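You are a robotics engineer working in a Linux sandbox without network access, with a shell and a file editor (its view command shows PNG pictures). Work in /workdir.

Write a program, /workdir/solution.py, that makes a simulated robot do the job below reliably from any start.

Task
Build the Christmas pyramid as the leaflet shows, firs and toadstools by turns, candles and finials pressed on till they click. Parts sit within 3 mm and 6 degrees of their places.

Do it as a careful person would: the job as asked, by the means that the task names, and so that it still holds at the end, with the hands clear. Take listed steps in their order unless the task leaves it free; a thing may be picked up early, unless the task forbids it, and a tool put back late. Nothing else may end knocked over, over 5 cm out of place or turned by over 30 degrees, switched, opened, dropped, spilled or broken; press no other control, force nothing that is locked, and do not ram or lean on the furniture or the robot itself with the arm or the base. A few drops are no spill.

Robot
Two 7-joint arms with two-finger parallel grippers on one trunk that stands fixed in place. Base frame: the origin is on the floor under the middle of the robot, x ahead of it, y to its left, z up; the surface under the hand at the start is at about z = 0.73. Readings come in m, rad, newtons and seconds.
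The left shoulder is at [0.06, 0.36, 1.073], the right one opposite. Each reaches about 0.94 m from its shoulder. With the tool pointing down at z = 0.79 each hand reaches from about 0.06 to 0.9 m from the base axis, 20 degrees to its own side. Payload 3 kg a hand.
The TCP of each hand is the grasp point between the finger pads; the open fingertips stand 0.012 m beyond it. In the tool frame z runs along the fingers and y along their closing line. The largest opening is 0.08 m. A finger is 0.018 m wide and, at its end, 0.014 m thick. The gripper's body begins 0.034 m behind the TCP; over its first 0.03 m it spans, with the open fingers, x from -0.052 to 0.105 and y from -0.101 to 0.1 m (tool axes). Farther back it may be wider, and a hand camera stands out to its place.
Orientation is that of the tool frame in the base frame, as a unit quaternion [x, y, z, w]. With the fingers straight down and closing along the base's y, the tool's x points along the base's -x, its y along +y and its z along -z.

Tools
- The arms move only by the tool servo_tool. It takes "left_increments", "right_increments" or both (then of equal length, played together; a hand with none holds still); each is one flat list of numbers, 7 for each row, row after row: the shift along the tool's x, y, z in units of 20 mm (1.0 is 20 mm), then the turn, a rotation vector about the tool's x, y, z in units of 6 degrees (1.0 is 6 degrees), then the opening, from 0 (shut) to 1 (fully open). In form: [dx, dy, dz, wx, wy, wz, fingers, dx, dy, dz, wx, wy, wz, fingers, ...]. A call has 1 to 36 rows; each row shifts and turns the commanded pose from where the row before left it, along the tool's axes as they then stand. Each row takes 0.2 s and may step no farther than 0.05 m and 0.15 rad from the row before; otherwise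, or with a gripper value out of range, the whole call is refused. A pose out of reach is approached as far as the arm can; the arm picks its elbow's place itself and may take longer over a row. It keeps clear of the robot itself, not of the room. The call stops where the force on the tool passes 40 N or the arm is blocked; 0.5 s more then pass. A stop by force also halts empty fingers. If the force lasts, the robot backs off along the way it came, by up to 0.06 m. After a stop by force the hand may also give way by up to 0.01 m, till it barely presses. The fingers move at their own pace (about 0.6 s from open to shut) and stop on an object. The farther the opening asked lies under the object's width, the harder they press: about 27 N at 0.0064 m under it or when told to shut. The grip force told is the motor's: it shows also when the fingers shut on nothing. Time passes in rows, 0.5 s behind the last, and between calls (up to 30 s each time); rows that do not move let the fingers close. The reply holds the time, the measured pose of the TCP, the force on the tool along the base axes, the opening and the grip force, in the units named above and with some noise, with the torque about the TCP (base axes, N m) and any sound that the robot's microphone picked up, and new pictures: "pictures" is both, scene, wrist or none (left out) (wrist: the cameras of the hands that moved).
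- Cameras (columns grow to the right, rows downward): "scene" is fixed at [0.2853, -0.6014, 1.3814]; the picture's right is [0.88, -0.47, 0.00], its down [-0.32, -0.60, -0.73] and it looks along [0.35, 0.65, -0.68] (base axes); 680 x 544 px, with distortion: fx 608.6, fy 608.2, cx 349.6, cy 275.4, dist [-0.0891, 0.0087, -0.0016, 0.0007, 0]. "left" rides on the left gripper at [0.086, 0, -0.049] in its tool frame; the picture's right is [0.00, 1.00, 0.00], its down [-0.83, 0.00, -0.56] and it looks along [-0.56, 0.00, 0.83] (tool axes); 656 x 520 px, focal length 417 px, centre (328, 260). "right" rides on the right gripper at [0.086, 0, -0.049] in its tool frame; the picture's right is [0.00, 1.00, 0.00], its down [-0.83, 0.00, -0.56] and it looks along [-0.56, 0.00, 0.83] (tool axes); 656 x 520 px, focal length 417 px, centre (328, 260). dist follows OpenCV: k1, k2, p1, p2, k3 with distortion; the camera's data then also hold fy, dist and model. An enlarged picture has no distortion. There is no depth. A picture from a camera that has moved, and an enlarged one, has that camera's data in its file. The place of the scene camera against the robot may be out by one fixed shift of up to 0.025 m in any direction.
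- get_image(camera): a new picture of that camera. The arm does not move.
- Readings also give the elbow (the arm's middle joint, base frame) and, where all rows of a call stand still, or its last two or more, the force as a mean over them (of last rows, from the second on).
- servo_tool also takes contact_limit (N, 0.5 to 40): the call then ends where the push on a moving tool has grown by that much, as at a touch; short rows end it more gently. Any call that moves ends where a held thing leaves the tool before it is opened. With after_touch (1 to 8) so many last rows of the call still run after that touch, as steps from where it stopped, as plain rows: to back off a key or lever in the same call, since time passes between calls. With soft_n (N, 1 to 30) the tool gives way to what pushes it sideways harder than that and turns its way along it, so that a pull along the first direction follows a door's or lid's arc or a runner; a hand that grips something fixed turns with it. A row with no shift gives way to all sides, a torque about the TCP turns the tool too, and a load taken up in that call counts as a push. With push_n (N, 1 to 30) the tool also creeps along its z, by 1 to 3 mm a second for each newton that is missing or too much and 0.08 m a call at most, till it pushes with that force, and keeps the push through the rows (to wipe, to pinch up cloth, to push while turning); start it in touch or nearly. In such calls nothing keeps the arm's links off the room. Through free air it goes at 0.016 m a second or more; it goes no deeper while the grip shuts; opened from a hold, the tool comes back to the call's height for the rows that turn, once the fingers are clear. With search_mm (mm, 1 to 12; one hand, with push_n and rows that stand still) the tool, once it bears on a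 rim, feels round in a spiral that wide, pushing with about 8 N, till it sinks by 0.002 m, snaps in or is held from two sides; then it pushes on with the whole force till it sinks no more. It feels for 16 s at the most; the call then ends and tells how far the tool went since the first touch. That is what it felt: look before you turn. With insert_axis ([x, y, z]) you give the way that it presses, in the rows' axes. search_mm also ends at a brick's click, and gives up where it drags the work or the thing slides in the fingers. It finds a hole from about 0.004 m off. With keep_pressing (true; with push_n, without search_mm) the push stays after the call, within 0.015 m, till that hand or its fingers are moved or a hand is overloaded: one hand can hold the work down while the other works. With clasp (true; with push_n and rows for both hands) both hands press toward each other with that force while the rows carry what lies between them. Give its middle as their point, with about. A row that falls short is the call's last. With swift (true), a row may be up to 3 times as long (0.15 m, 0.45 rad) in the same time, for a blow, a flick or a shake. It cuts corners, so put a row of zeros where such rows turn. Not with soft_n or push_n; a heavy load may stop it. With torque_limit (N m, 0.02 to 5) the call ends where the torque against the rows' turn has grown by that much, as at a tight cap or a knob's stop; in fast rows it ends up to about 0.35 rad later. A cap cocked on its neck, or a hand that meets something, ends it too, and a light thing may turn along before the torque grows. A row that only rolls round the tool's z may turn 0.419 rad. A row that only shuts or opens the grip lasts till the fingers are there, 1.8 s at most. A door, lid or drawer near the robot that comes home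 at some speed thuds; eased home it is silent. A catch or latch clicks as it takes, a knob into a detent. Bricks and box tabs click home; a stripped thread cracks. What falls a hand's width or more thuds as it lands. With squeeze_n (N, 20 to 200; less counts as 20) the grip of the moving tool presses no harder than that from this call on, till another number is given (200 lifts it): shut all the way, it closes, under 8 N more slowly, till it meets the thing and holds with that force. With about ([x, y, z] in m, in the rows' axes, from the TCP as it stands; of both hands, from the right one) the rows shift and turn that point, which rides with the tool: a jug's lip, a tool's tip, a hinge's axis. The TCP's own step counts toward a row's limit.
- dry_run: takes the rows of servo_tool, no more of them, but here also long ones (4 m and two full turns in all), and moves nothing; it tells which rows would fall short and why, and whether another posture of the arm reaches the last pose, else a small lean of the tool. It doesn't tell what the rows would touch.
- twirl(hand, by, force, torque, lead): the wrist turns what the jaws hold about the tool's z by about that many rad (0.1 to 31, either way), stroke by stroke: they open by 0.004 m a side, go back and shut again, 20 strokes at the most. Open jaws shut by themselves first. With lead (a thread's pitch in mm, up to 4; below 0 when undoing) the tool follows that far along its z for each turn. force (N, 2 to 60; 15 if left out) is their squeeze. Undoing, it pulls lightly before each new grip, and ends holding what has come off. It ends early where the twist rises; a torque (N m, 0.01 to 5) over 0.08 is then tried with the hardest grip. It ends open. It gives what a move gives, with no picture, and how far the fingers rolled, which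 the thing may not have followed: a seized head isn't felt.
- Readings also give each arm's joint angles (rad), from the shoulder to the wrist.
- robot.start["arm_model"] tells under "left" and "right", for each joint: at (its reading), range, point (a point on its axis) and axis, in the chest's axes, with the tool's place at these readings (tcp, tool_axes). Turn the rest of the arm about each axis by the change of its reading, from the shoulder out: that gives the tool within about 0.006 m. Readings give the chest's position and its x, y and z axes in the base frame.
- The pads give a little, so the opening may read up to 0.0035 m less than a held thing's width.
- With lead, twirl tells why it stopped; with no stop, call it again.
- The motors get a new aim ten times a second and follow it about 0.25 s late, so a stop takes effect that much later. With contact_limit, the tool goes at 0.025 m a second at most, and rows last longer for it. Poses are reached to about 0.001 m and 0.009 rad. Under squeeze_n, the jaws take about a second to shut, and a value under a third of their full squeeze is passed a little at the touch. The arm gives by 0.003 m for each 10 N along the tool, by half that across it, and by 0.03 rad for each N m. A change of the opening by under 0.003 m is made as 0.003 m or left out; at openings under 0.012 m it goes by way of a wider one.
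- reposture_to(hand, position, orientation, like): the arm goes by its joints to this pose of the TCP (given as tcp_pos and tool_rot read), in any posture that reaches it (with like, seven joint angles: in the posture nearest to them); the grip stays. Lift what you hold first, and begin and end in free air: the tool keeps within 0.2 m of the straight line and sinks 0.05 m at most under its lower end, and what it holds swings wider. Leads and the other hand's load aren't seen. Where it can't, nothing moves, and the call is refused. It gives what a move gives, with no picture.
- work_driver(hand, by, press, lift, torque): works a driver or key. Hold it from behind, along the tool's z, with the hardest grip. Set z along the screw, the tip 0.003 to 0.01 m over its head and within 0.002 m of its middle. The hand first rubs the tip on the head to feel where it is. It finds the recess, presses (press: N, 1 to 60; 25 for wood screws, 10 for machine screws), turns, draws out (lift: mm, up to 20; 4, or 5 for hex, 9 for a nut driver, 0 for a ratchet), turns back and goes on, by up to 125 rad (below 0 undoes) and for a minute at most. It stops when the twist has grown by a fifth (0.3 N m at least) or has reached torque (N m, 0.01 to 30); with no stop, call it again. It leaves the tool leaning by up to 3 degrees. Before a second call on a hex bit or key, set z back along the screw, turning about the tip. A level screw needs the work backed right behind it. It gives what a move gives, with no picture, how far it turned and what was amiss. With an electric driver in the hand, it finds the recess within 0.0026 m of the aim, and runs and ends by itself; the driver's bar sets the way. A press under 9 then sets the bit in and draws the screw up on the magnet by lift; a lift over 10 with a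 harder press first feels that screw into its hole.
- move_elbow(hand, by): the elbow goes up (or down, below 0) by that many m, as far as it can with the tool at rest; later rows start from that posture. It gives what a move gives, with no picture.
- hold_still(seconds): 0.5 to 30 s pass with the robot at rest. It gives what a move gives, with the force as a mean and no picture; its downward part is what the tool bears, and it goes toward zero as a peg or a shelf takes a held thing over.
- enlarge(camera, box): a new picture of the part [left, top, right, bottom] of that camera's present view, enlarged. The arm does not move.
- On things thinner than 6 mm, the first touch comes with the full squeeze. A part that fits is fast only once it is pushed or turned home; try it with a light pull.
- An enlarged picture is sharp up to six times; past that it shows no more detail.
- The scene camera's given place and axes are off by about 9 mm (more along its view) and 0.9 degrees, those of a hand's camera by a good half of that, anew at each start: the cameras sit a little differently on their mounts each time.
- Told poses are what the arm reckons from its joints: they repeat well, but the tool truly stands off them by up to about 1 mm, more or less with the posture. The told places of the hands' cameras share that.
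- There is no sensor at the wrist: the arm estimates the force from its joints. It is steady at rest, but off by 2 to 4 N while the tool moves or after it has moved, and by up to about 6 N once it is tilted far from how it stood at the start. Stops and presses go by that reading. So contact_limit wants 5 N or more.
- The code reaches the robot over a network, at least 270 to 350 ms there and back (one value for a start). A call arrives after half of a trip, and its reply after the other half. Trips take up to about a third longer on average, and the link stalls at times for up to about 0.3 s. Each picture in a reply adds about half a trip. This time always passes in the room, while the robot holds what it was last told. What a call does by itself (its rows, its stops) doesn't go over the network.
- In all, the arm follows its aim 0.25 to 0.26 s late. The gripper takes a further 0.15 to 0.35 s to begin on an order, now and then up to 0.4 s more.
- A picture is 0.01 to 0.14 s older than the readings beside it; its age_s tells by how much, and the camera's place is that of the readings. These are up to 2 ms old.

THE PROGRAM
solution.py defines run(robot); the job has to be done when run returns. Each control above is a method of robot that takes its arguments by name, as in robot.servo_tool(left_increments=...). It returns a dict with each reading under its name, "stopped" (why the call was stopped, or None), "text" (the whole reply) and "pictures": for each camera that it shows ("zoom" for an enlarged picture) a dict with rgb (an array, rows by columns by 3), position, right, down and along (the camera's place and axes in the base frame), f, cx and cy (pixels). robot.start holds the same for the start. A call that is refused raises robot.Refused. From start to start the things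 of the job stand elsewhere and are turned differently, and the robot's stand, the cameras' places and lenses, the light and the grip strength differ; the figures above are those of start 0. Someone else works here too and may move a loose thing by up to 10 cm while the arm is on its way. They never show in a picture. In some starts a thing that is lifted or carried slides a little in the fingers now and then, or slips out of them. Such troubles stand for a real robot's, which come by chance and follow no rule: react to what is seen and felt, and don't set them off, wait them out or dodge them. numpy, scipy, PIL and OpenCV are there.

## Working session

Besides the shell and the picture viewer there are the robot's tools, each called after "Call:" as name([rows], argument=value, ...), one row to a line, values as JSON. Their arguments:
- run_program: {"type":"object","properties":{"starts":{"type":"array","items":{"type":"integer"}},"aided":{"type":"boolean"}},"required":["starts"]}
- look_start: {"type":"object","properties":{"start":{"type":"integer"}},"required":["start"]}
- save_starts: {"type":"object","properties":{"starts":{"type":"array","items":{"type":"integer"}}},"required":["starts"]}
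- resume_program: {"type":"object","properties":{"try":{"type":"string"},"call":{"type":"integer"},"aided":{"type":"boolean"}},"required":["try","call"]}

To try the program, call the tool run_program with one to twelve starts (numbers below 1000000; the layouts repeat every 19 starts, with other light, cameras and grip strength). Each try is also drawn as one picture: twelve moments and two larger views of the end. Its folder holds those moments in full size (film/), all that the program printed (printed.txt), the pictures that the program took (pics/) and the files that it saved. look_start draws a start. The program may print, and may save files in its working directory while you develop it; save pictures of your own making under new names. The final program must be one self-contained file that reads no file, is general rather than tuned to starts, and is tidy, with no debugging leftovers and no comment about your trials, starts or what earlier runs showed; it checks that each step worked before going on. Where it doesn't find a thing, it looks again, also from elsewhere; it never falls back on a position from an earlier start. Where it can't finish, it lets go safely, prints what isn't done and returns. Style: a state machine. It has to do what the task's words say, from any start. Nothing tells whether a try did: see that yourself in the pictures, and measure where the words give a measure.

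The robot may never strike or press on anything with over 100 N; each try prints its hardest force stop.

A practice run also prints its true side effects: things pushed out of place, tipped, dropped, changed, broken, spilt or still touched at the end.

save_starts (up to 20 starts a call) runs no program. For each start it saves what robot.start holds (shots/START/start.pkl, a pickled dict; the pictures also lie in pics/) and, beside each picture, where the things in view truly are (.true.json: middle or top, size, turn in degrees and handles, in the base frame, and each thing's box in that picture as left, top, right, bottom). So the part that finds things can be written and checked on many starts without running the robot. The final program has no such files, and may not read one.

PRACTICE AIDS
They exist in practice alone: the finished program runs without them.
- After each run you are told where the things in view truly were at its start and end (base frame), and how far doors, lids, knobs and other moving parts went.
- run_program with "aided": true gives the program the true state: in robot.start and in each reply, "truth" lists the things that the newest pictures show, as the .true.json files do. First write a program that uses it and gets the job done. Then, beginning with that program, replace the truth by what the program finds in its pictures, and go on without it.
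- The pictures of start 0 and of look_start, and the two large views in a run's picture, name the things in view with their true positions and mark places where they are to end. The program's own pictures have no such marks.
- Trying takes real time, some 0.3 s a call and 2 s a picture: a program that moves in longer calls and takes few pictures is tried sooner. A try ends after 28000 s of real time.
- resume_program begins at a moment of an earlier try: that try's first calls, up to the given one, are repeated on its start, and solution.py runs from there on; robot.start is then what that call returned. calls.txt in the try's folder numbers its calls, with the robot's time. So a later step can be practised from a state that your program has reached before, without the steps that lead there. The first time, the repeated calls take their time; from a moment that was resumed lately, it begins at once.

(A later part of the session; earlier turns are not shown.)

```bash
cd /workdir && cat src/e_arm.py src/f_plan.py
```

```text
# ------------------------------------------------------------------ the arms' geometry

class Chain:
    """The joints of one arm."""

    EASY = np.array([0.0, 0.3, 0.0, 1.9, 0.0, 1.2, -0.8])

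    def __init__(self, start, hand):
        model = start["arm_model"][hand]
        chest = pose(start["chest position"], Rotation.from_matrix(np.array(start["chest axes"]).T).as_matrix())
        self.zero = np.array(model["at"])
        self.low, self.high = (np.array(model["range"]) + (0.14, -0.14)).T
        self.low[3] = 0.72
        self.points = apply(chest, model["point"])
        self.axes = unit(model["axis"]) @ chest[:3, :3].T
        self.cross = np.array([np.cross(np.eye(3), axis) for axis in self.axes])
        self.tool = chest @ pose(model["tcp"], Rotation.from_matrix(np.array(model["tool_axes"]).T).as_matrix())
        self.samples = np.random.default_rng(0).uniform((-1.2, -0.6, -0.7, 0.9, -1.9, -0.4, -3.5),
                                                        (1.2, 1.3, 0.7, 2.7, 1.9, 2.4, 1.9), (12000, 7))
        tools = self.forward(self.samples)[0]
        self.samples = self.samples[(np.abs(tools[:, 2, 3] - 0.92) < 0.25) & (tools[:, 0, 3] > 0.25)]
        self.features = self.describe(self.forward(self.samples)[0])

    @staticmethod
    def describe(tools):
        return np.hstack([tools[:, :3, 3] * 4, tools[:, :3, 0], tools[:, :3, 2]]).astype(np.float32)

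    def forward(self, joints):
        """For rows of joint angles: the tool's poses, and a point and the direction of each joint's axis."""
        joints = np.atleast_2d(joints)
        moved = np.tile(np.eye(4), (len(joints), 1, 1))
        points, axes = np.empty((2, len(joints), 7, 3))
        for i, cross in enumerate(self.cross):
            rot = moved[:, :3, :3]
            points[:, i], axes[:, i] = rot @ self.points[i] + moved[:, :3, 3], rot @ self.axes[i]
            angle = (joints[:, i] - self.zero[i])[:, None, None]
            moved[:, :3, :3] = rot @ (np.eye(3) + np.sin(angle) * cross + (1 - np.cos(angle)) * (cross @ cross))
            moved[:, :3, 3] = points[:, i] - moved[:, :3, :3] @ self.points[i]
        return moved @ self.tool, points, axes

    def solve(self, targets, seeds=None):
        """Joint angles for the tool's poses, and which were reached. From seeds, the joints move least."""
        targets = np.reshape(targets, (-1, 4, 4))
        if seeds is None:
            nearness = self.describe(targets) @ self.features.T - np.sum(self.features ** 2, 1) / 2
            joints, easing = self.samples[np.argmax(nearness, 1)], np.r_[np.full(14, 0.3), np.zeros(8)]
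        else:
            joints, easing = np.array(np.broadcast_to(seeds, (len(targets), 7))), np.zeros(12)
        for ease in easing:
            tools, points, axes = self.forward(joints)
            error = np.hstack([targets[:, :3, 3] - tools[:, :3, 3],
                               np.cross(tools[:, :3, :3], targets[:, :3, :3], axis=1).sum(2) * 0.15])
            across = np.concatenate([np.cross(axes, tools[:, None, :3, 3] - points), axes * 0.3], 2)
            free = np.where((joints <= self.low) | (joints >= self.high), 0.05, 1.0)[:, :, None]
            jacobian = np.swapaxes(across, 1, 2)
            drift = -ease * self.strain(joints)[1][:, :, None]
            step = drift + across * free @ np.linalg.solve(jacobian @ (across * free) + np.eye(6) * 1e-4,
                                                           error[:, :, None] - jacobian @ drift)
            step = step[:, :, 0] / np.maximum(1, np.abs(step).max(1) / 0.4)
            joints = np.clip(joints + step, self.low, self.high)
        return joints, norm(error) < 0.3 * MM

    def strain(self, joints):
        """How awkward postures are, and the slope of that."""
        weights = np.array([0.1, 0, 0.5, 0, 0.1, 0, 0.02])
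        under, over = np.maximum(self.low + 0.35 - joints, 0), np.maximum(joints - self.high + 0.35, 0)
        cost = np.sum(weights * (joints - self.EASY) ** 2 / 2 + 4 * (under ** 2 + over ** 2) / 2, -1)
        return cost, weights * (joints - self.EASY) + 4 * (over - under)

    def links(self, joints):
        """Balls round the elbow, the forearm and the wrist."""
        tools, points, _ = self.forward(joints)
        head = tools[:, :3, 3] - tools[:, :3, 2] * 0.205
        line = [points[:, 3] + (points[:, 5] - points[:, 3]) * share for share in np.linspace(0, 1, 7)]
        middles = np.stack(line + [(points[:, 5] + head) / 2, head], 1)
        return np.concatenate([middles, np.broadcast_to([[0.08]] * 7 + [[0.07]] * 2, (len(tools), 9, 1))], 2)


def hand_boxes(opening):
    """The +y half of a hand as rounded boxes in the tool's frame, with room to spare: middles, halves, radii."""
    o = opening / 2 / MM
    rows = np.array([(-7, 7, o + 2, o + 12, -5, 10, 3), (-8, 8, o + 5, o + 18, -14, -5, 3.5),
                     (-9, 9, o + 10, o + 24, -34, -14, 4), (-27, 27, -1, 97, -100, -39, 8),
                     (-40, 40, -1, 92, -160, -105, 10), (-51, 0, -1, 17, -80, -44, 4),
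                     (40, 75, -1, 1, -82, -66, 12), (83, 91, -1, 5, -62, -54, 18)]) * MM
    low, high = rows[:, 0:6:2], rows[:, 1:6:2]
    return (low + high) / 2, (high - low) / 2, rows[:, 6]


def hand_gap(tools, opening, balls, first_box=0):
    """For each of the tool's poses, the least gap between the hand and the balls."""
    gap = np.full(len(tools), 0.1)
    if len(tools) and len(balls):
        low, high = tools[:, :3, 3].min(0) - 0.2, tools[:, :3, 3].max(0) + 0.2
        balls = balls[np.all((balls[:, :3] > low) & (balls[:, :3] < high), 1)].astype(np.float32)
        local = (balls[:, :3] - tools[:, None, :3, 3].astype(np.float32)) @ tools[:, :3, :3].astype(np.float32)
        x, y, z = local[..., 0], np.abs(local[..., 1]), local[..., 2]
        for middle, half, radius in list(zip(*(part.astype(np.float32) for part in hand_boxes(opening))))[first_box:]:
            squares = sum(np.maximum(np.abs(v - m) - h, 0) ** 2 for v, m, h in zip((x, y, z), middle, half))
            gap = np.minimum(gap, np.min(np.sqrt(squares) - balls[:, 3], 1, initial=1) - radius)
    return gap


def hand_corners(opening):
    """Balls at the corners of the hand's boxes, in the tool's frame."""
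    middles, halves, radii = hand_boxes(opening)
    signs = np.array(list(itertools.product((-1, 1), repeat=3)))
    half = np.column_stack([(middles[:, None] + halves[:, None] * signs).reshape(-1, 3), np.repeat(radii, 8)])
    return np.vstack([half, half * (1, -1, 1, 1)])


def carried(poses, balls):
    """The balls as they stand at each of the poses."""
    middles = balls[:, :3] @ np.swapaxes(poses[..., :3, :3], -1, -2) + poses[..., None, :3, 3]
    return np.concatenate([middles, np.broadcast_to(balls[:, 3:], middles.shape[:-1] + (1,))], -1)


def ball_gap(sets, balls):
    """For each set of balls, its least gap to the other balls."""
    gap = np.full(len(sets), 0.1)
    if sets.size and len(balls):
        reach = sets[..., 3].max() + balls[:, 3].max() + 0.03
        low, high = sets[..., :3].min((0, 1)) - reach, sets[..., :3].max((0, 1)) + reach
        balls = balls[np.all((balls[:, :3] > low) & (balls[:, :3] < high), 1)]
        squares = np.sum(sets[..., :3] ** 2, -1)[..., None] + np.sum(balls[:, :3] ** 2, 1) - 2 * sets[..., :3] @ balls[:, :3].T
        gap = np.min(np.sqrt(np.maximum(squares, 0)) - balls[:, 3] - sets[..., 3:], (1, 2), initial=0.1)
    return gap


def tool_frame(bearing, tilt, camera_up=False):
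    """The fingers lean by tilt from straight down toward the bearing; the camera is behind them, or else ahead."""
    way = heading(bearing)
    z = math.sin(tilt) * way - math.cos(tilt) * UP
    x = (math.cos(tilt) * way + math.sin(tilt) * UP) * (1 if camera_up else -1)
    return np.column_stack([x, np.cross(z, x), z])


# ------------------------------------------------------------------ planning

FINGER_ROOM, LETTING_GO, TRAVEL_GAP = 6 * MM, 4 * MM, 16 * MM


class Grasp:
    """The tool's pose in a part's frame, and the part's width between the pads. Only firm ones serve for building."""

    def __init__(self, tool, width, cost=0.0, firm=True):
        self.tool, self.width, self.cost, self.firm = tool, width, cost, firm


@functools.lru_cache(maxsize=None)
def grasps(kind):
    """All the ways to hold a kind, but for the turn about its axis."""
    found = []

    def add(point, rot, *details):
        found.append(Grasp(pose(np.multiply(point, MM) - rot[:, 2] * 3 * MM, rot), *details))

    leans = [(0, False)] + list(itertools.product(np.arange(15, 140, 15) * DEG, (False, True)))
    for (rank, (height, width)), (lean, camera_up) in itertools.product(enumerate(kind.grips), leans):
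        rot, cost, height = tool_frame(0, lean, camera_up), 0.4 * rank + 0.5 * lean ** 2, height / MM
        if kind is FOOT:
            for k in range(12 * (lean < 40 * DEG)):
                add(UP * (height + 4 * math.sin(lean)), tool_frame(k * 15 * DEG, lean, camera_up), width, cost)
        elif kind is BEAM:
            for along in (-60, -45, -30, 0, 30) * int(lean < 50 * DEG):
                add((along, 0, height + 5 + 4 * math.sin(lean)), rot, width, cost)
        else:
            add((0, 0, height), rot, width, cost)
            for out in (3, 5.5) * int(lean > 20 * DEG and kind is not VANE):
                add((-out, 0, height), rot, width, cost + 0.1 * out)
    if kind is FINIAL:
        for out in (0, 3, 5.5):
            add((-out, 0, 11.5), np.array([[0, 0, 1.0], [1, 0, 0], [0, 1, 0]]), 23 * MM, 2, False)
    return [grasp for grasp in found if hand_gap(grasp.tool[None], grasp.width + 2 * FINGER_ROOM, kind.balls) > -0.5 * MM]


class Way:
    """How a hand holds a part at one place: the tool's pose, and its posture when it hovers over that by rise."""

    def __init__(self, hand, grasp, tool, room, rise, joints, cost):
        self.hand, self.grasp, self.tool, self.rise, self.joints, self.cost = hand, grasp, tool, rise, joints, cost
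        self.opening = grasp.width + 2 * room


class Goal:
    """A pose to bring a part to: a slot of the pyramid, or else a free spot."""

    def __init__(self, at, slot=None, cost=0.0):
        self.pose, self.slot, self.cost = at, slot, cost


class Carry:
    """A thing, how it is picked up, and how it is set down at a goal; or, for the turntable, how far it is twisted."""

    def __init__(self, thing, pick, goal, place, later=0.0, twist=0.0):
        self.thing, self.pick, self.goal, self.place, self.twist = thing, pick, goal, place, twist
        self.cost = pick.cost + place.cost + goal.cost + later + thing.failures[pick.hand, pick.grasp]


def cheapest(options):
    return min(filter(None, options), key=lambda option: option.cost, default=None)


class Planner:
    """Works out how the hands can take things and get about in the scene."""

    def __init__(self, scene, hands):
        self.scene, self.hands = scene, hands

    def hand_room(self, tools, opening, balls):
        """The least gap between the hand at each pose and the ground or the balls."""
        return np.minimum(self.scene.ground.gap(carried(tools, hand_corners(opening))), hand_gap(tools, opening, balls))

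    def room(self, sets, balls):
        return np.minimum(self.scene.ground.gap(sets), ball_gap(sets, balls))

    def ways(self, hand, thing, at, room, before):
        """The best way for each grasp of the thing at that pose, with that room beside each pad.

        before gives the grasps to try, each with the posture from which the arm comes.
        """
        kind, balls, chain, choice = thing.kind, self.scene.balls(thing), hand.chain, list(before)
        if norm(at[:3, 3] - chain.points[0]) > 1.03 or not choice:
            return {}
        spins = np.array([0, math.pi])
        if kind.turned:
            tilt = angle_between(UP, at[:3, 2])
            at = pose(at[:3, 3], turn(UP * math.atan2(at[1, 2], at[0, 2])) @ turn((0, tilt, 0)))
            spins = np.arange(0, 360, 15 if tilt < 0.5 else 5) * DEG
        which = np.repeat(np.arange(len(choice)), len(spins))
        widths, costs = np.array([(grasp.width, grasp.cost) for grasp in choice])[which].T
        tools = at @ spun(np.resize(spins, len(which)), np.array([grasp.tool for grasp in choice])[which])
        keep = np.flatnonzero((tools[:, 2, 2] < 0.05) & (np.abs(tools[:, 2, 1]) < (0.8 if kind is BEAM else 0.4)))
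        own = carried(at, kind.balls)
        rises = np.maximum(np.max(own[:, 2] + own[:, 3]) + 35 * MM - tools[:, 2, 3], max(kind.plug + 25 * MM, 50 * MM))
        gaps = np.full(len(tools), 0.1)
        for share in (0, 0.25, 0.5, 0.75, 1):
            for width in np.unique(widths[keep]):
                same = keep[widths[keep] == width]
                raised = shifted(tools[same], np.outer(rises[same] * share, UP))
                gaps[same] = np.minimum(gaps[same], self.hand_room(raised, width + 2 * room, balls) - 4 * MM * share)
            keep = keep[gaps[keep] > 0]
        if not len(keep):
            return {}
        low, reached = chain.solve(tools[keep])
        keep, low = keep[reached], low[reached]
        if not len(keep):
            return {}
        high, reached = chain.solve(shifted(tools[keep], np.outer(rises[keep], UP)), low)
        reached &= np.minimum(self.room(chain.links(low), balls), self.room(chain.links(high), balls)) > 5 * MM
        total = (costs[keep] / 2 + np.maximum(chain.strain(low)[0], chain.strain(high)[0])
                 + 2 * np.maximum(1 - gaps[keep] / (7 * MM), 0) ** 2 + 3 * tools[keep, 2, 1] ** 2
                 + 0.06 * norm(high - np.array(list(before.values()))[which[keep]]))
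        for bump, width in itertools.product(thing.bumps, np.unique(widths[keep])):
            total += 2 * (widths[keep] == width) * (hand_gap(tools[keep], width + 2 * room, bump) < 0)
        return {choice[which[k]]: Way(hand, choice[which[k]], tools[k], room, rises[k], high[i], total[i])
                for i in np.argsort(-total) for k in [keep[i]] if reached[i]}

    def picks(self, hand, thing, at=None, choice=None):
        """The ways to pick the thing up, with less room beside the pads where there is no other. Held, it has one."""
        if hand.load is thing and at is None:
            grasp = Grasp(inverse(hand.grasp), hand.opening)
            return {grasp: Way(hand, grasp, hand.tool, 0, 0, hand.joints, 0)}
        if at is None and any(other.load for other in self.hands):
            return {}
        at, before = thing.pose if at is None else at, dict.fromkeys(choice or grasps(thing.kind), hand.joints)
        ways = {}
        for penalty, room in enumerate((FINGER_ROOM, FINGER_ROOM / 2, FINGER_ROOM / 4)):
            if all(way.cost > penalty + 0.5 or not grasp.firm for grasp, way in ways.items()):
                for grasp, way in self.ways(hand, thing, at, room, before).items():
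                    way.cost += penalty
                    ways[grasp] = cheapest([way, ways.get(grasp)])
        return ways

    def places(self, hand, thing, goal, picks):
        loose = [other.balls for other in self.scene.others(thing) if not other.slot and other.kind is not FOOT]
        if any(ball_gap(carried(goal.pose, thing.kind.balls)[None], balls) < -3 * MM for balls in loose):
            return {}
        before = {grasp: way.joints for grasp, way in picks.items() if grasp.firm or not goal.slot}
        return self.ways(hand, thing, goal.pose, LETTING_GO, before)

    def direct(self, picks, goals):
        """The best way to take one of the things to one of the goals in one grasp."""
        return cheapest(Carry(thing, ways[grasp], goal, place) for (hand, thing), ways in picks.items() for goal in goals
                        for grasp, place in self.places(hand, thing, goal, ways).items())

    def relay(self, thing, picks, goals):
        """The best way to set the thing down on a free spot from which one more grasp takes it to a goal."""
        kind, found, ends = thing.kind, [], {hand: {} for hand in self.hands}
        for hand, goal in itertools.product(self.hands, goals):
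            firm = {grasp: hand.joints for grasp in grasps(kind) if grasp.firm}
            for grasp, way in self.ways(hand, thing, goal.pose, LETTING_GO, firm).items():
                ends[hand][grasp] = cheapest([way, ends[hand].get(grasp)])
        rests = [resting(kind, 0)] * (kind in (FIR, TOADSTOOL, CANDLE, FINIAL, VANE))
        if kind is not VANE:
            rests += list(spun(np.arange(8) * 45 * DEG, resting(kind, kind.rests[-1 if kind is TURNTABLE else 1][0])))
        for spot, rest in itertools.product(self.free_spots(thing), rests):
            rolls = kind in (CANDLE, PILLAR) and rest[2, 2] < 0.9
            goal = Goal(shifted(rest, spot), cost=norm(spot - thing.heart) + 2 * rolls)
            firsts = [(picks[hand, thing][grasp], way) for hand in self.hands
                      for grasp, way in self.places(hand, thing, goal, picks[hand, thing]).items()]
            seconds = [way.cost + ends[hand][grasp].cost for hand in self.hands if firsts and ends[hand]
                       for grasp, way in self.ways(hand, thing, goal.pose, FINGER_ROOM,
                                                   dict.fromkeys(ends[hand], hand.joints)).items()]
            found += [Carry(thing, pick, goal, place, min(seconds, default=20) - 1) for pick, place in firsts]
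        return cheapest(found)

    def twisting(self, angle):
        """How to turn the turntable by its rod, or None."""
        turntable, found = self.scene.placed(TURNTABLE)[0], []
        for hand in self.hands:
            for way in self.picks(hand, turntable, choice=grasps(TURNTABLE)[:1] + grasps(TURNTABLE)[1:3]).values():
                for twist in (angle, angle - math.copysign(2 * math.pi, angle)):
                    joints, balls = way.joints, self.scene.balls(turntable)
                    for tool in twist_path(way.tool, turntable, twist):
                        joints, reached = hand.chain.solve(tool, joints)
                        if not reached or self.hand_room(tool[None], way.opening, balls) < 3 * MM:
                            break
                    else:
                        found.append(Carry(turntable, way, Goal(None, cost=0.1 * abs(twist)), way, twist=twist))
        return cheapest(found)

    def tamping(self, thing):
        """How to press on the top of a built part with shut fingers, or None."""
        top, taps = UP * thing.shape.corners[:, 2].max(), []
        for lean, camera_up in itertools.product((0, 15, 75, 90), (False, True)):
            rot = tool_frame(0, lean * DEG, camera_up)
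            touching = (0, 0, 12) if lean < 45 else (-8.75 if camera_up else 8.75, 0, 3)
            taps.append(Grasp(pose(top - rot @ touching * MM, rot), 0, 1.5 * (lean % 90 > 0)))
        return cheapest(Carry(thing, way, Goal(thing.pose, thing.slot), way) for hand in self.hands
                        for way in self.ways(hand, thing, thing.pose, 0, dict.fromkeys(taps, hand.joints)).values())

    def next_move(self, kind):
        """The carry that best brings a part of that kind on toward its place, or None."""
        def goals():
            return [Goal(slot.pose, slot) for slot in self.scene.slots(kind)]

        picks = {(hand, thing): self.picks(hand, thing) for hand in self.hands for thing in self.scene.loose(kind)}
        best, ends = self.direct(picks, goals()), goals()
        if kind in (FIR, TOADSTOOL) and (not best or best.cost > 2):
            for angle in np.array([1, -1, 2, -2, 3, -3, 4]) * 45 * DEG:
                self.scene.twist(angle)
                after, ends = self.direct(picks, goals()), ends + goals()
                self.scene.twist(-angle)
                if after and (not best or after.cost + (0.2 if best.twist else 1) < best.cost):
                    twist = self.twisting(angle)
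                    if twist:
                        best, twist.cost = twist, after.cost
        if not best or best.cost > 4.5:
            best = cheapest([best] + [self.relay(thing, picks, ends) for thing in self.scene.loose(kind)[:2]])
        return best

    def foot_move(self):
        """How to bring the foot to a clear spot of the bare table in easy reach of both arms; None if it may stay."""
        ground, foot = self.scene.ground, self.scene.loose(FOOT)[0]
        spots = ground.spots(10 * MM, foot.pose[:3, 3], 0.2)
        spots = spots[(ground.flat(spots) > 0.104) & (ground.read(ground.inland, spots) > 0.112) & (spots[:, 2] == TABLE_TOP)]
        room = self.elbow_room(spots, foot) - 0.096
        spots, room = spots[room > 8 * MM], room[room > 8 * MM]
        left, right = (norm(spots[:, :2] - hand.chain.points[0, :2]) for hand in self.hands)
        spot = spots[np.argmin(0.4 * left + 0.6 * right + 1.5 * np.maximum(0.04 - room, 0))] if len(spots) else foot.pose[:3, 3]
        goal = Goal(pose(spot) @ spin(-10 * DEG))
        distance, angle = apart(foot.pose, matched(foot.pose, goal.pose, False))
        if distance > 15 * MM or angle > 20 * DEG or any(hand.load for hand in self.hands):
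            return self.direct({(hand, foot): self.picks(hand, foot) for hand in self.hands}, [goal])
        return None

    def elbow_room(self, spots, thing):
        """How far the spots are from all other things, seen from above."""
        balls = self.scene.balls(thing)
        return np.array([np.min(norm(balls[:, :2] - spot[:2]) - balls[:, 3], initial=1) for spot in spots])

    def free_spots(self, thing, count=4):
        """Level spots, apart from each other, with room for the thing and a hand."""
        ground, size, chosen = self.scene.ground, thing.kind.size, []
        spots = ground.spots(15 * MM)
        spots = spots[(ground.flat(spots) > size + 12 * MM) & (ground.read(ground.inland, spots) > size + 35 * MM)
                      & (spots[:, 0] < 0.9)]
        room = self.elbow_room(spots, thing) - size
        worth = np.minimum(room, 0.08) - 0.25 * norm(spots[:, :2] - (0.3, thing.heart[1] / 2))
        for k in np.argsort(-worth):
            if room[k] > 20 * MM and len(chosen) < count and all(norm(spots[k] - spot) > 0.11 for spot in chosen):
                chosen.append(spots[k])
        return chosen

    def viewpoint(self, hand, point, bearing, tilt, distance):
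        """A clear posture from which the camera looks at the point, as near as can be to the given view; or None."""
        changes = sorted(itertools.product((0, 1, -1, 2, -2), (0, 1, 2, 3, 4.5), (0, 1, 2, 3)), key=lambda c: sum(map(abs, c)))
        rots = [tool_frame(bearing + a * 15 * DEG, tilt + b * 10 * DEG) for a, b, _ in changes]
        joints, reached = hand.chain.solve([pose(point - rot @ (LENS[:3, 2] * (distance + 0.04 * c) + LENS[:3, 3]), rot)
                                            for rot, (_, _, c) in zip(rots, changes)])
        reached &= self.clearances(hand, joints, self.scene.balls(hand.load))[1] > 25 * MM
        return joints[np.argmax(reached)] if reached.any() else None

    def clearances(self, hand, joints, balls):
        """For rows of joint angles: the tool's poses, and the least gap of the arm, the hand and its load."""
        tools = hand.chain.forward(joints)[0]
        gaps = np.minimum(self.hand_room(tools, hand.opening, balls), self.room(hand.chain.links(joints), balls))
        if hand.load:
            gaps = np.minimum(gaps, self.room(carried(tools @ hand.grasp, hand.load.kind.balls), balls))
        return tools, gaps

    def passable(self, hand, a, b, balls, ends, end_gaps):
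        """Whether the arm can go straight from posture to posture. Near the route's ends, smaller gaps will do."""
        count = 3 + int(np.abs(b - a) @ (0.7, 0.7, 0.4, 0.5, 0.3, 0.3, 0.13) / 0.02)
        shares = np.linspace(0, 1, count)[:, None]
        points = hand.chain.forward(a + (b - a) * shares)[0][:, :3, 3]
        line = points[0] + (points[-1] - points[0]) * shares
        if points[:, 2].min() < line[:, 2].min() - 0.035 or norm(points - line).max() > 0.15:
            return False
        for part in np.array_split(np.arange(count), 1 + count // 10):
            gaps = self.clearances(hand, a + (b - a) * shares[part], balls)[1]
            eased = end_gaps - 2 * MM + 0.12 * norm(points[part, None] - ends)
            if np.any(gaps < np.minimum(TRAVEL_GAP, eased.min(1))):
                return False
        return True

    def route(self, hand, goal, barred=()):
        """The postures through which the arm gets to the goal posture, or None. None of barred may be the first."""
        balls = np.vstack([self.scene.balls(hand.load)] + [other.balls() for other in self.hands if other is not hand])
        nodes = np.array([hand.joints, goal])
        tools, end_gaps = self.clearances(hand, nodes, balls)
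        end_gaps[1] = max(end_gaps[1], 2 * MM)
        seeds = [hand.joints + (goal - hand.joints) * share for share in (0, 1, 0.25, 0.5, 0.75)]
        middles = hand.chain.forward(seeds)[0]
        middles[2:, :3, 3] = [blend(*tools, share)[:3, 3] for share in (0.25, 0.5, 0.75)]
        lifts = [(0, 0, 0.04), (0, 0, 0.09), (0, 0, 0.15), (-0.03, 0, 0.22), (-0.12, 0, 0.12), (-0.12, 0, 0.28)]
        nodes = np.vstack([nodes, hand.chain.solve([shifted(middles, lift) for lift in lifts], seeds * len(lifts))[0]])
        points = hand.chain.forward(nodes)[0][:, :3, 3]
        costs = 0.5 + np.abs(nodes[:, None] - nodes).max(2) + 2 * norm(points[:, None] - points)
        costs[:, 2:][:, self.clearances(hand, nodes[2:], balls)[1] < min(TRAVEL_GAP, end_gaps.min() - 2 * MM)] = np.inf
        costs[0, [k for k, node in enumerate(nodes) if any(np.allclose(node, bar) for bar in barred)]] = np.inf
        open_edges = set()
        for _ in range(150):
            lengths, before = dijkstra(costs, indices=0, return_predecessors=True)
            if np.isinf(lengths[1]):
                break
            path = [1]
            while path[0]:
                path.insert(0, before[path[0]])
            for edge in zip(path, path[1:]):
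                if edge not in open_edges and not self.passable(hand, *nodes[list(edge)], balls, points[:2], end_gaps):
                    costs[edge] = np.inf
                    break
                open_edges.add(edge)
            else:
                return nodes[path[1:]]
        return None


def twist_path(tool, turntable, angle):
    """The tool's poses as it turns the turntable."""
    axis = pose(turntable.pose[:3, 3])
    return axis @ spun(np.linspace(0, angle, 2 + int(abs(angle) / 0.3))[1:], inverse(axis) @ tool)
```

```bash
cd /workdir && cat src/g_hand.py; cat dev/hook.py; cat mk.py
```

```text
# ------------------------------------------------------------------ driving a hand

class Trouble(Exception):
    """A step did not work out; the message says what was seen or felt."""


class Hand:
    """One arm with its gripper and camera. load is the thing that it holds, and grasp its pose in the tool."""

    def __init__(self, robot, name):
        self.robot, self.name = robot, name
        self.side = 1 if name == "left" else -1
        self.chain = Chain(robot.start, name)
        self.mount, self.cast, self.bias, self.offset = np.eye(4), None, np.zeros(3), np.zeros(3)
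        self.load, self.grasp, self.width, self.clicked = None, None, 0.0, False
        self.read(robot.start)
        self.jaws = self.opening

    def read(self, reply, aim=None):
        """Takes in a reply. Poses are kept as the camera's data have them, which differ from the TCP's by offset."""
        key = self.name + "_"
        told = pose(reply[key + "tcp_pos"], Rotation.from_quat(reply[key + "tool_rot"]).as_matrix())
        self.joints, self.opening = np.array(reply[key + "joint angles"]), reply[key + "opening"]
        self.force, self.stopped = np.array(reply[key + "force"]), reply.get("stopped")
        self.clicked |= bool(re.search("heard:.*(snap|click)", reply["text"]))
        picture = (reply.get("pictures") or {}).get(self.name)
        self.view = picture and self.develop(picture, self.opening)
        lag = np.eye(4) if aim is None or self.stopped else inverse(shifted(told, self.offset)) @ aim
        if self.view:
            self.offset = self.view.tool[:3, 3] - told[:3, 3]
        self.tool = shifted(told, self.offset)
        distance, angle = apart(np.eye(4), lag)
        self.aim = blend(self.tool, self.tool @ lag, 1 / max(1, distance / (2 * MM), angle / (0.7 * DEG)))

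    @property
    def holding(self):
        return self.opening > 0.45 * self.width

    def look(self):
        """A picture with the hand at rest."""
        if not self.view:
            self.glide((self.aim, MM), picture=True)
        return self.view

    def glance(self):
        """A quick picture of what lies beyond the hand and its load."""
        view = self.develop(self.robot.get_image(camera=self.name)["pictures"][self.name], self.opening)
        if self.load:
            view.screens.append(Body(self.load.shape, view.tool @ self.grasp))
        return view

    def develop(self, picture, opening):
        return View(picture, opening, self.mount, self.cast, self.bias)

    def glide(self, *legs, picture=False, **options):
        """Moves the tool along straight legs, each given as its end and the length of its rows."""
        poses = [self.aim]
        for end, pace in legs:
            distance, angle = apart(poses[-1], end)
            count = max(1, math.ceil(max(distance / pace, angle / min(0.12, pace * 10)) - 0.01))
            poses += [blend(poses[-1], end, (k + 1) / count) for k in range(count)]
        steps = [inverse(a) @ b for a, b in zip(poses, poses[1:])]
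        rows = [[*(step[:3, 3] / 0.02), *(rotvec(step[:3, :3]) / (6 * DEG)), min(1.0, self.jaws / 0.08)] for step in steps]
        for first in range(0, len(rows), 36):
            last = min(first + 36, len(rows))
            options[self.name + "_increments"] = np.ravel(rows[first:last]).tolist()
            options["pictures"] = "wrist" if picture and last == len(rows) else "none"
            self.read(self.robot.servo_tool(**options), poses[last])
            if self.stopped:
                break

    def feel(self, push):
        """Feels round on a rim till the load sinks in, and then pushes it straight down with that force."""
        rows = {self.name + "_increments": [0] * 6 + [self.jaws / 0.08]}
        self.read(self.robot.servo_tool(**rows, push_n=push, search_mm=3, insert_axis=(-self.aim[2, :3]).tolist(),
                                        pictures="none"))

    def set_jaws(self, opening, picture=False):
        self.jaws = opening
        self.glide((self.aim, MM), picture=picture)

    def swing(self, joints):
        """Moves straight from posture to posture."""
        tool = self.chain.forward(joints)[0][0]
        reply = self.robot.reposture_to(hand=self.name, position=tool[:3, 3].tolist(), like=joints.tolist(),
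                                        orientation=Rotation.from_matrix(tool[:3, :3]).as_quat().tolist())
        self.read(reply, shifted(tool, self.offset))

    def balls(self):
        """Balls round the arm and the hand, for the other arm to keep clear of."""
        hand = np.array([(0, y, -0.07, 0.07) for y in (-0.07, 0, 0.07)] + [(0, 0, 0, 0.07), (0.08, 0, -0.06, 0.04)])
        return np.vstack([self.chain.links(self.joints)[0], carried(self.tool, hand)])


# ---- development hooks (not part of the final program)
import pickle, time, os, zlib, traceback
LOG=open('log.txt','w'); NV=[0]; TRUTH={}; JOB=[None]
np.set_printoptions(precision=1,suppress=True,linewidth=200)
def log(*a): print(*a,file=LOG,flush=True)
class Spy:
    def __init__(s,r): s.r=r; s.start=r.start; s.Refused=r.Refused; s.n=0; s.t=0; s.truth=r.start.get('truth')
    def __getattr__(s,name):
        f=getattr(s.r,name)
        def g(**k):
            try: r=f(**k)
            except s.Refused as e: s.n+=1; log('   REFUSED',name,e); raise
            s.n+=1; s.t=r.get('t',s.t)
            if r.get('truth'): s.truth=r['truth']
            h=k.get('hand') or ('left' if 'left_increments' in k else 'right')
            if name=='servo_tool':
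                extra=[l for l in r['text'].split('\n') if not l.startswith(('t:','left','right','chest','truth','stopped'))]
                log('   #%d servo %s rows %d lim %s -> z %.1f F %s open %.1f'%(s.n,h[0],len(k[h+'_increments'])//7,k.get('contact_limit') or k.get('push_n') and 'FEEL',r[h+'_tcp_pos'][2]*1e3-730,r[h+'_force'],r[h+'_opening']*1e3),(r.get('stopped') or '')[:160 if k.get('push_n') else 75],extra or '')
            elif name=='reposture_to': log('   #%d swing %s'%(s.n,h[0]),np.array(r[h+'_tcp_pos'])*1e3,'qerr %.2f'%np.abs(np.array(k['like'])-r[h+'_joint angles']).max(),'open %.1f'%(r[h+'_opening']*1e3),r.get('stopped') or '')
            return r
        return g
_vinit=View.__init__
def vinit(self,picture,opening,mount=np.eye(4),cast=None,bias=np.zeros(3)):
    _vinit(self,picture,opening,mount,cast,bias); NV[0]+=1; self.n=NV[0]; j=JOB[0]
    if j:
        pic=dict(picture); pic['rgb']=cv2.imencode('.png',np.asarray(picture['rgb']),[cv2.IMWRITE_PNG_COMPRESSION,1])[1]
        pickle.dump(dict(pic=pic,opening=opening,mount=mount,cast=cast,bias=bias,truth=j.robot.truth,call=j.robot.n),open('v%03d.pkl'%self.n,'wb'))
View.__init__=vinit
KN={'pyramid foot':FOOT,'pyramid turntable':TURNTABLE,'little fir':FIR,'toadstool':TOADSTOOL,'cross beam':BEAM,'turned pillar':PILLAR,'vane wheel':VANE,'red finial':FINIAL,'pyramid candle':CANDLE}
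def err(t):
    c=apply(t.pose,t.kind.middle); tt=[x for x in JOB[0].robot.truth or () if KN.get(x['name']) is t.kind]
    if not tt: return ''
    x=min(tt,key=lambda x:norm(c-x['centre'])); return 'err %s tilt %.0f/%d z0 %.0f'%((c-x['centre'])*1e3,angle_between(UP,t.pose[:3,2])/DEG,x['tilt'],x['foot_top_z'][0]*1e3-730)
def snap(j):
    sc=j.scene
    return dict(things=[(t.kind.name,t.pose,t in sc.built,t.slot and (sc.things.index(t.slot.holder),t.slot.point,t.slot.number)) for t in sc.things],built=[sc.things.index(t) for t in sc.built],potted=[t.shape is t.kind.potted for t in sc.things],rings=[r.pose for r in sc.rings],fast=[t.fast for t in sc.things],
        bias=[h.bias for h in j.hands],hands=[(h.joints,h.mount,h.cast,h.grasp,h.load and h.load in sc.things and sc.things.index(h.load),h.width,h.jaws) for h in j.hands],middle=j.middle,hand=j.hands.index(j.hand),view=NV[0],call=j.robot.n)
def wrap_state(name):
    f=getattr(Job,name)
    def g(self):
        t0=time.process_time(); log('%s t=%.0f call %d view %d'%(name.upper(),self.robot.t,self.robot.n,NV[0]))
        if self.scene and self.scene.things: pickle.dump(snap(self),open('s%03d_%s.pkl'%(self.robot.n,name),'wb'))
        known=list(self.scene.things) if self.scene else []
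        try: r=f(self)
        except Trouble as e: log('  TROUBLE',e); raise
        if name in('search','review','inspect'): log('    forgot',[t.kind.name for t in known if t not in self.scene.things],'missing',[k.name for k in self.scene.missing()])
        if name=='survey': g_=self.scene.ground; pickle.dump(zlib.compress(pickle.dumps(g_.__dict__)),open('ground.pkl','wb'))
        if name in('survey','search','review','inspect'):
            for t in self.scene.things:
              if name=='survey' or t not in known or t.score<0.6: log('    ',t.kind.name,'%.2f'%t.score,t.pose[:3,3]*1e3,'axis',t.pose[:3,2]*10,err(t))
        if name=='choose' and self.carry and r in(self.approach,self.convey):
            c=self.carry; log('  plan',c.thing.kind.name,c.pick.hand.name,'cost %.1f'%c.cost,'twist %.0f'%(c.twist/DEG),'slot' if c.goal.slot else 'spot','tilts %.0f/%.0f'%(angle_between(-UP,c.pick.tool[:3,2])/DEG,angle_between(-UP,c.place.tool[:3,2])/DEG),'up' if c.place.tool[2,0]>0 else 'low','at',c.pick.grasp.tool[:3,3]*1e3,'open %.0f'%(c.pick.opening*1e3))
        if name in('approach','check'): log('  ',self.carry.thing.kind.name,err(self.carry.thing))
        if name=='check' and self.carry.goal.slot: t=self.carry.thing; log('   off slot',(t.pose[:3,3]-self.carry.goal.slot.pose[:3,3])*1e3)
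        if time.process_time()-t0>2: log('   cpu %.1f'%(time.process_time()-t0))
        return r
    g.__name__=name; setattr(Job,name,g)
for _n in 'orient survey review search choose approach grip twist lift convey aim insert press tamp release check recover inspect give_up finish'.split():
    if hasattr(Job,_n): wrap_state(_n)
_refit=refit
def refit(thing,view,*a,**k):
    p0=thing.pose; q=_refit(thing,view,*a,**k); d=inverse(view.tool)@thing.pose@inverse(p0)@view.tool
    log('    refit v%d q %.2f'%(view.n,q),d[:3,3]*1e3,rotvec(d[:3,:3])/DEG,err(thing)); return q
_sight=Scene.sight
def sight(self,view):
    p0=self.built[0].pose; r=_sight(self,view); f=self.built[0]
    log('    sight v%d %s q %.2f'%(view.n,r,LASTFIT[0].quality(*self.built)),(f.pose[:3,3]-p0[:3,3])*1e3,err(f),*['tt lean %s yaw %.0f'%(t.pose[:2,2]*178,yaw_of(t.pose)/DEG) for t in self.placed(TURNTABLE)]); return r
Scene.sight=sight
LASTFIT=[None]; _finit=Fit.__init__
def finit(self,*a,**k): _finit(self,*a,**k); LASTFIT[0]=self
Fit.__init__=finit
_confirm=Search.confirm
def confirm(self,start,rough=False,**k):
    t=_confirm(self,start,rough,**k)
    if not rough: log('    confirm %s v%s score %.2f moved'%(t.kind.name,[v.n for v in self.views],t.score),(t.heart-start.heart)*1e3,'potted'*(t.shape is t.kind.potted))
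    return t
Search.confirm=confirm
_observe=Job.observe
def observe(self):
    _observe(self); h=self.hand
    if self.carry.goal.slot: log('    lag',(h.aim-h.tool)[:3,3]*1e3,'off',(h.tool@h.grasp-self.wanted(0)@h.grasp)[:3,3]*1e3)
Job.observe=observe
_height=Job.height
def height(self): h=_height(self); log('    height %.1f'%(h*1e3)); return h
Job.height=height
def run(robot):
    j=Job(Spy(robot)); JOB[0]=j; t0=time.time()
    if RESUME:
        j.scene=Scene(Ground.__new__(Ground)); j.scene.ground.__dict__=pickle.loads(zlib.decompress(RESUME['ground'])); j.planner=Planner(j.scene,j.hands); S=RESUME['snap']
        K={k.name:k for k in Scene.KINDS}; j.scene.things=[Thing(K[n],p) for n,p,_,_ in S['things']]; j.scene.built=[j.scene.things[i] for i in S['built']]
        for t,(_,_,_,sl) in zip(j.scene.things,S['things']): t.slot=sl and Slot(j.scene.things[sl[0]],sl[1]/MM,sl[2])
        for h,(_,m,c,g,l,w,jw) in zip(j.hands,S['hands']): h.mount,h.cast,h.grasp,h.width,h.jaws,h.view=m,c,g,w,jw,None; h.load=None if l is None else j.scene.things[l]
        for h,b in zip(j.hands,S.get('bias',())): h.bias=b
        for t,p in zip(j.scene.things,S.get('potted',())): t.shape=t.kind.potted if p else t.shape
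        for k,t in enumerate(j.scene.things): t.score=1; t.fast=S['fast'][k] if 'fast' in S else t.fast or t in j.scene.built; t.pose=pose(t.pose[:3,3],turn(rotvec(t.pose[:3,:3])))
        j.scene.ground.offboard=cv2.distanceTransform(1-j.scene.ground.boards,cv2.DIST_L2,5)*Ground.CELL
        j.scene.rings=[Thing(RING,p) for p in S.get('rings',())]
        j.middle=S['middle']; j.hand=j.hands[S['hand']]; j.orient=j.choose
    if STOP_AFTER:
        ch=j.choose
        def choose():
            return None if len(j.scene.built)>=STOP_AFTER else ch()
        j.choose=choose
        if RESUME: j.orient=choose
    try: j.run()
    except Exception: log(traceback.format_exc()); print(traceback.format_exc()[-700:])
    print('sim %.0f real %.0f cpu %.0f calls %d views %d troubles %d'%(j.robot.t,time.time()-t0,time.process_time(),j.robot.n,NV[0],j.troubles))
# usage: mk.py final | dev [stop_after] [run_dir snapshot]
import sys,pickle,base64,glob
src=''.join(open('/workdir/src/'+f+'.py').read() for f in('a_geom','b_parts','c_fit','d_find','e_arm','f_plan','g_hand','h_job'))
if sys.argv[1]=='dev':
    src=src.replace('''            print(f"The {thing.kind.name} is in place.")\n''','')+open('/workdir/dev/hook.py').read()+'STOP_AFTER=%d\n'%int((sys.argv[2:] or [0])[0])
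    if len(sys.argv)>3:
        d=dict(ground=pickle.load(open(sys.argv[3]+'/ground.pkl','rb')),snap=pickle.load(open(glob.glob(sys.argv[3]+'/s%03d_choose.pkl'%int(sys.argv[4]))[0],'rb')))
        src+='import base64\nRESUME=pickle.loads(base64.b64decode(%r))\n'%base64.b64encode(pickle.dumps(d))
    else: src+='RESUME=None\n'
open('/workdir/solution.py','w').write(src); compile(src,'s','exec')
```

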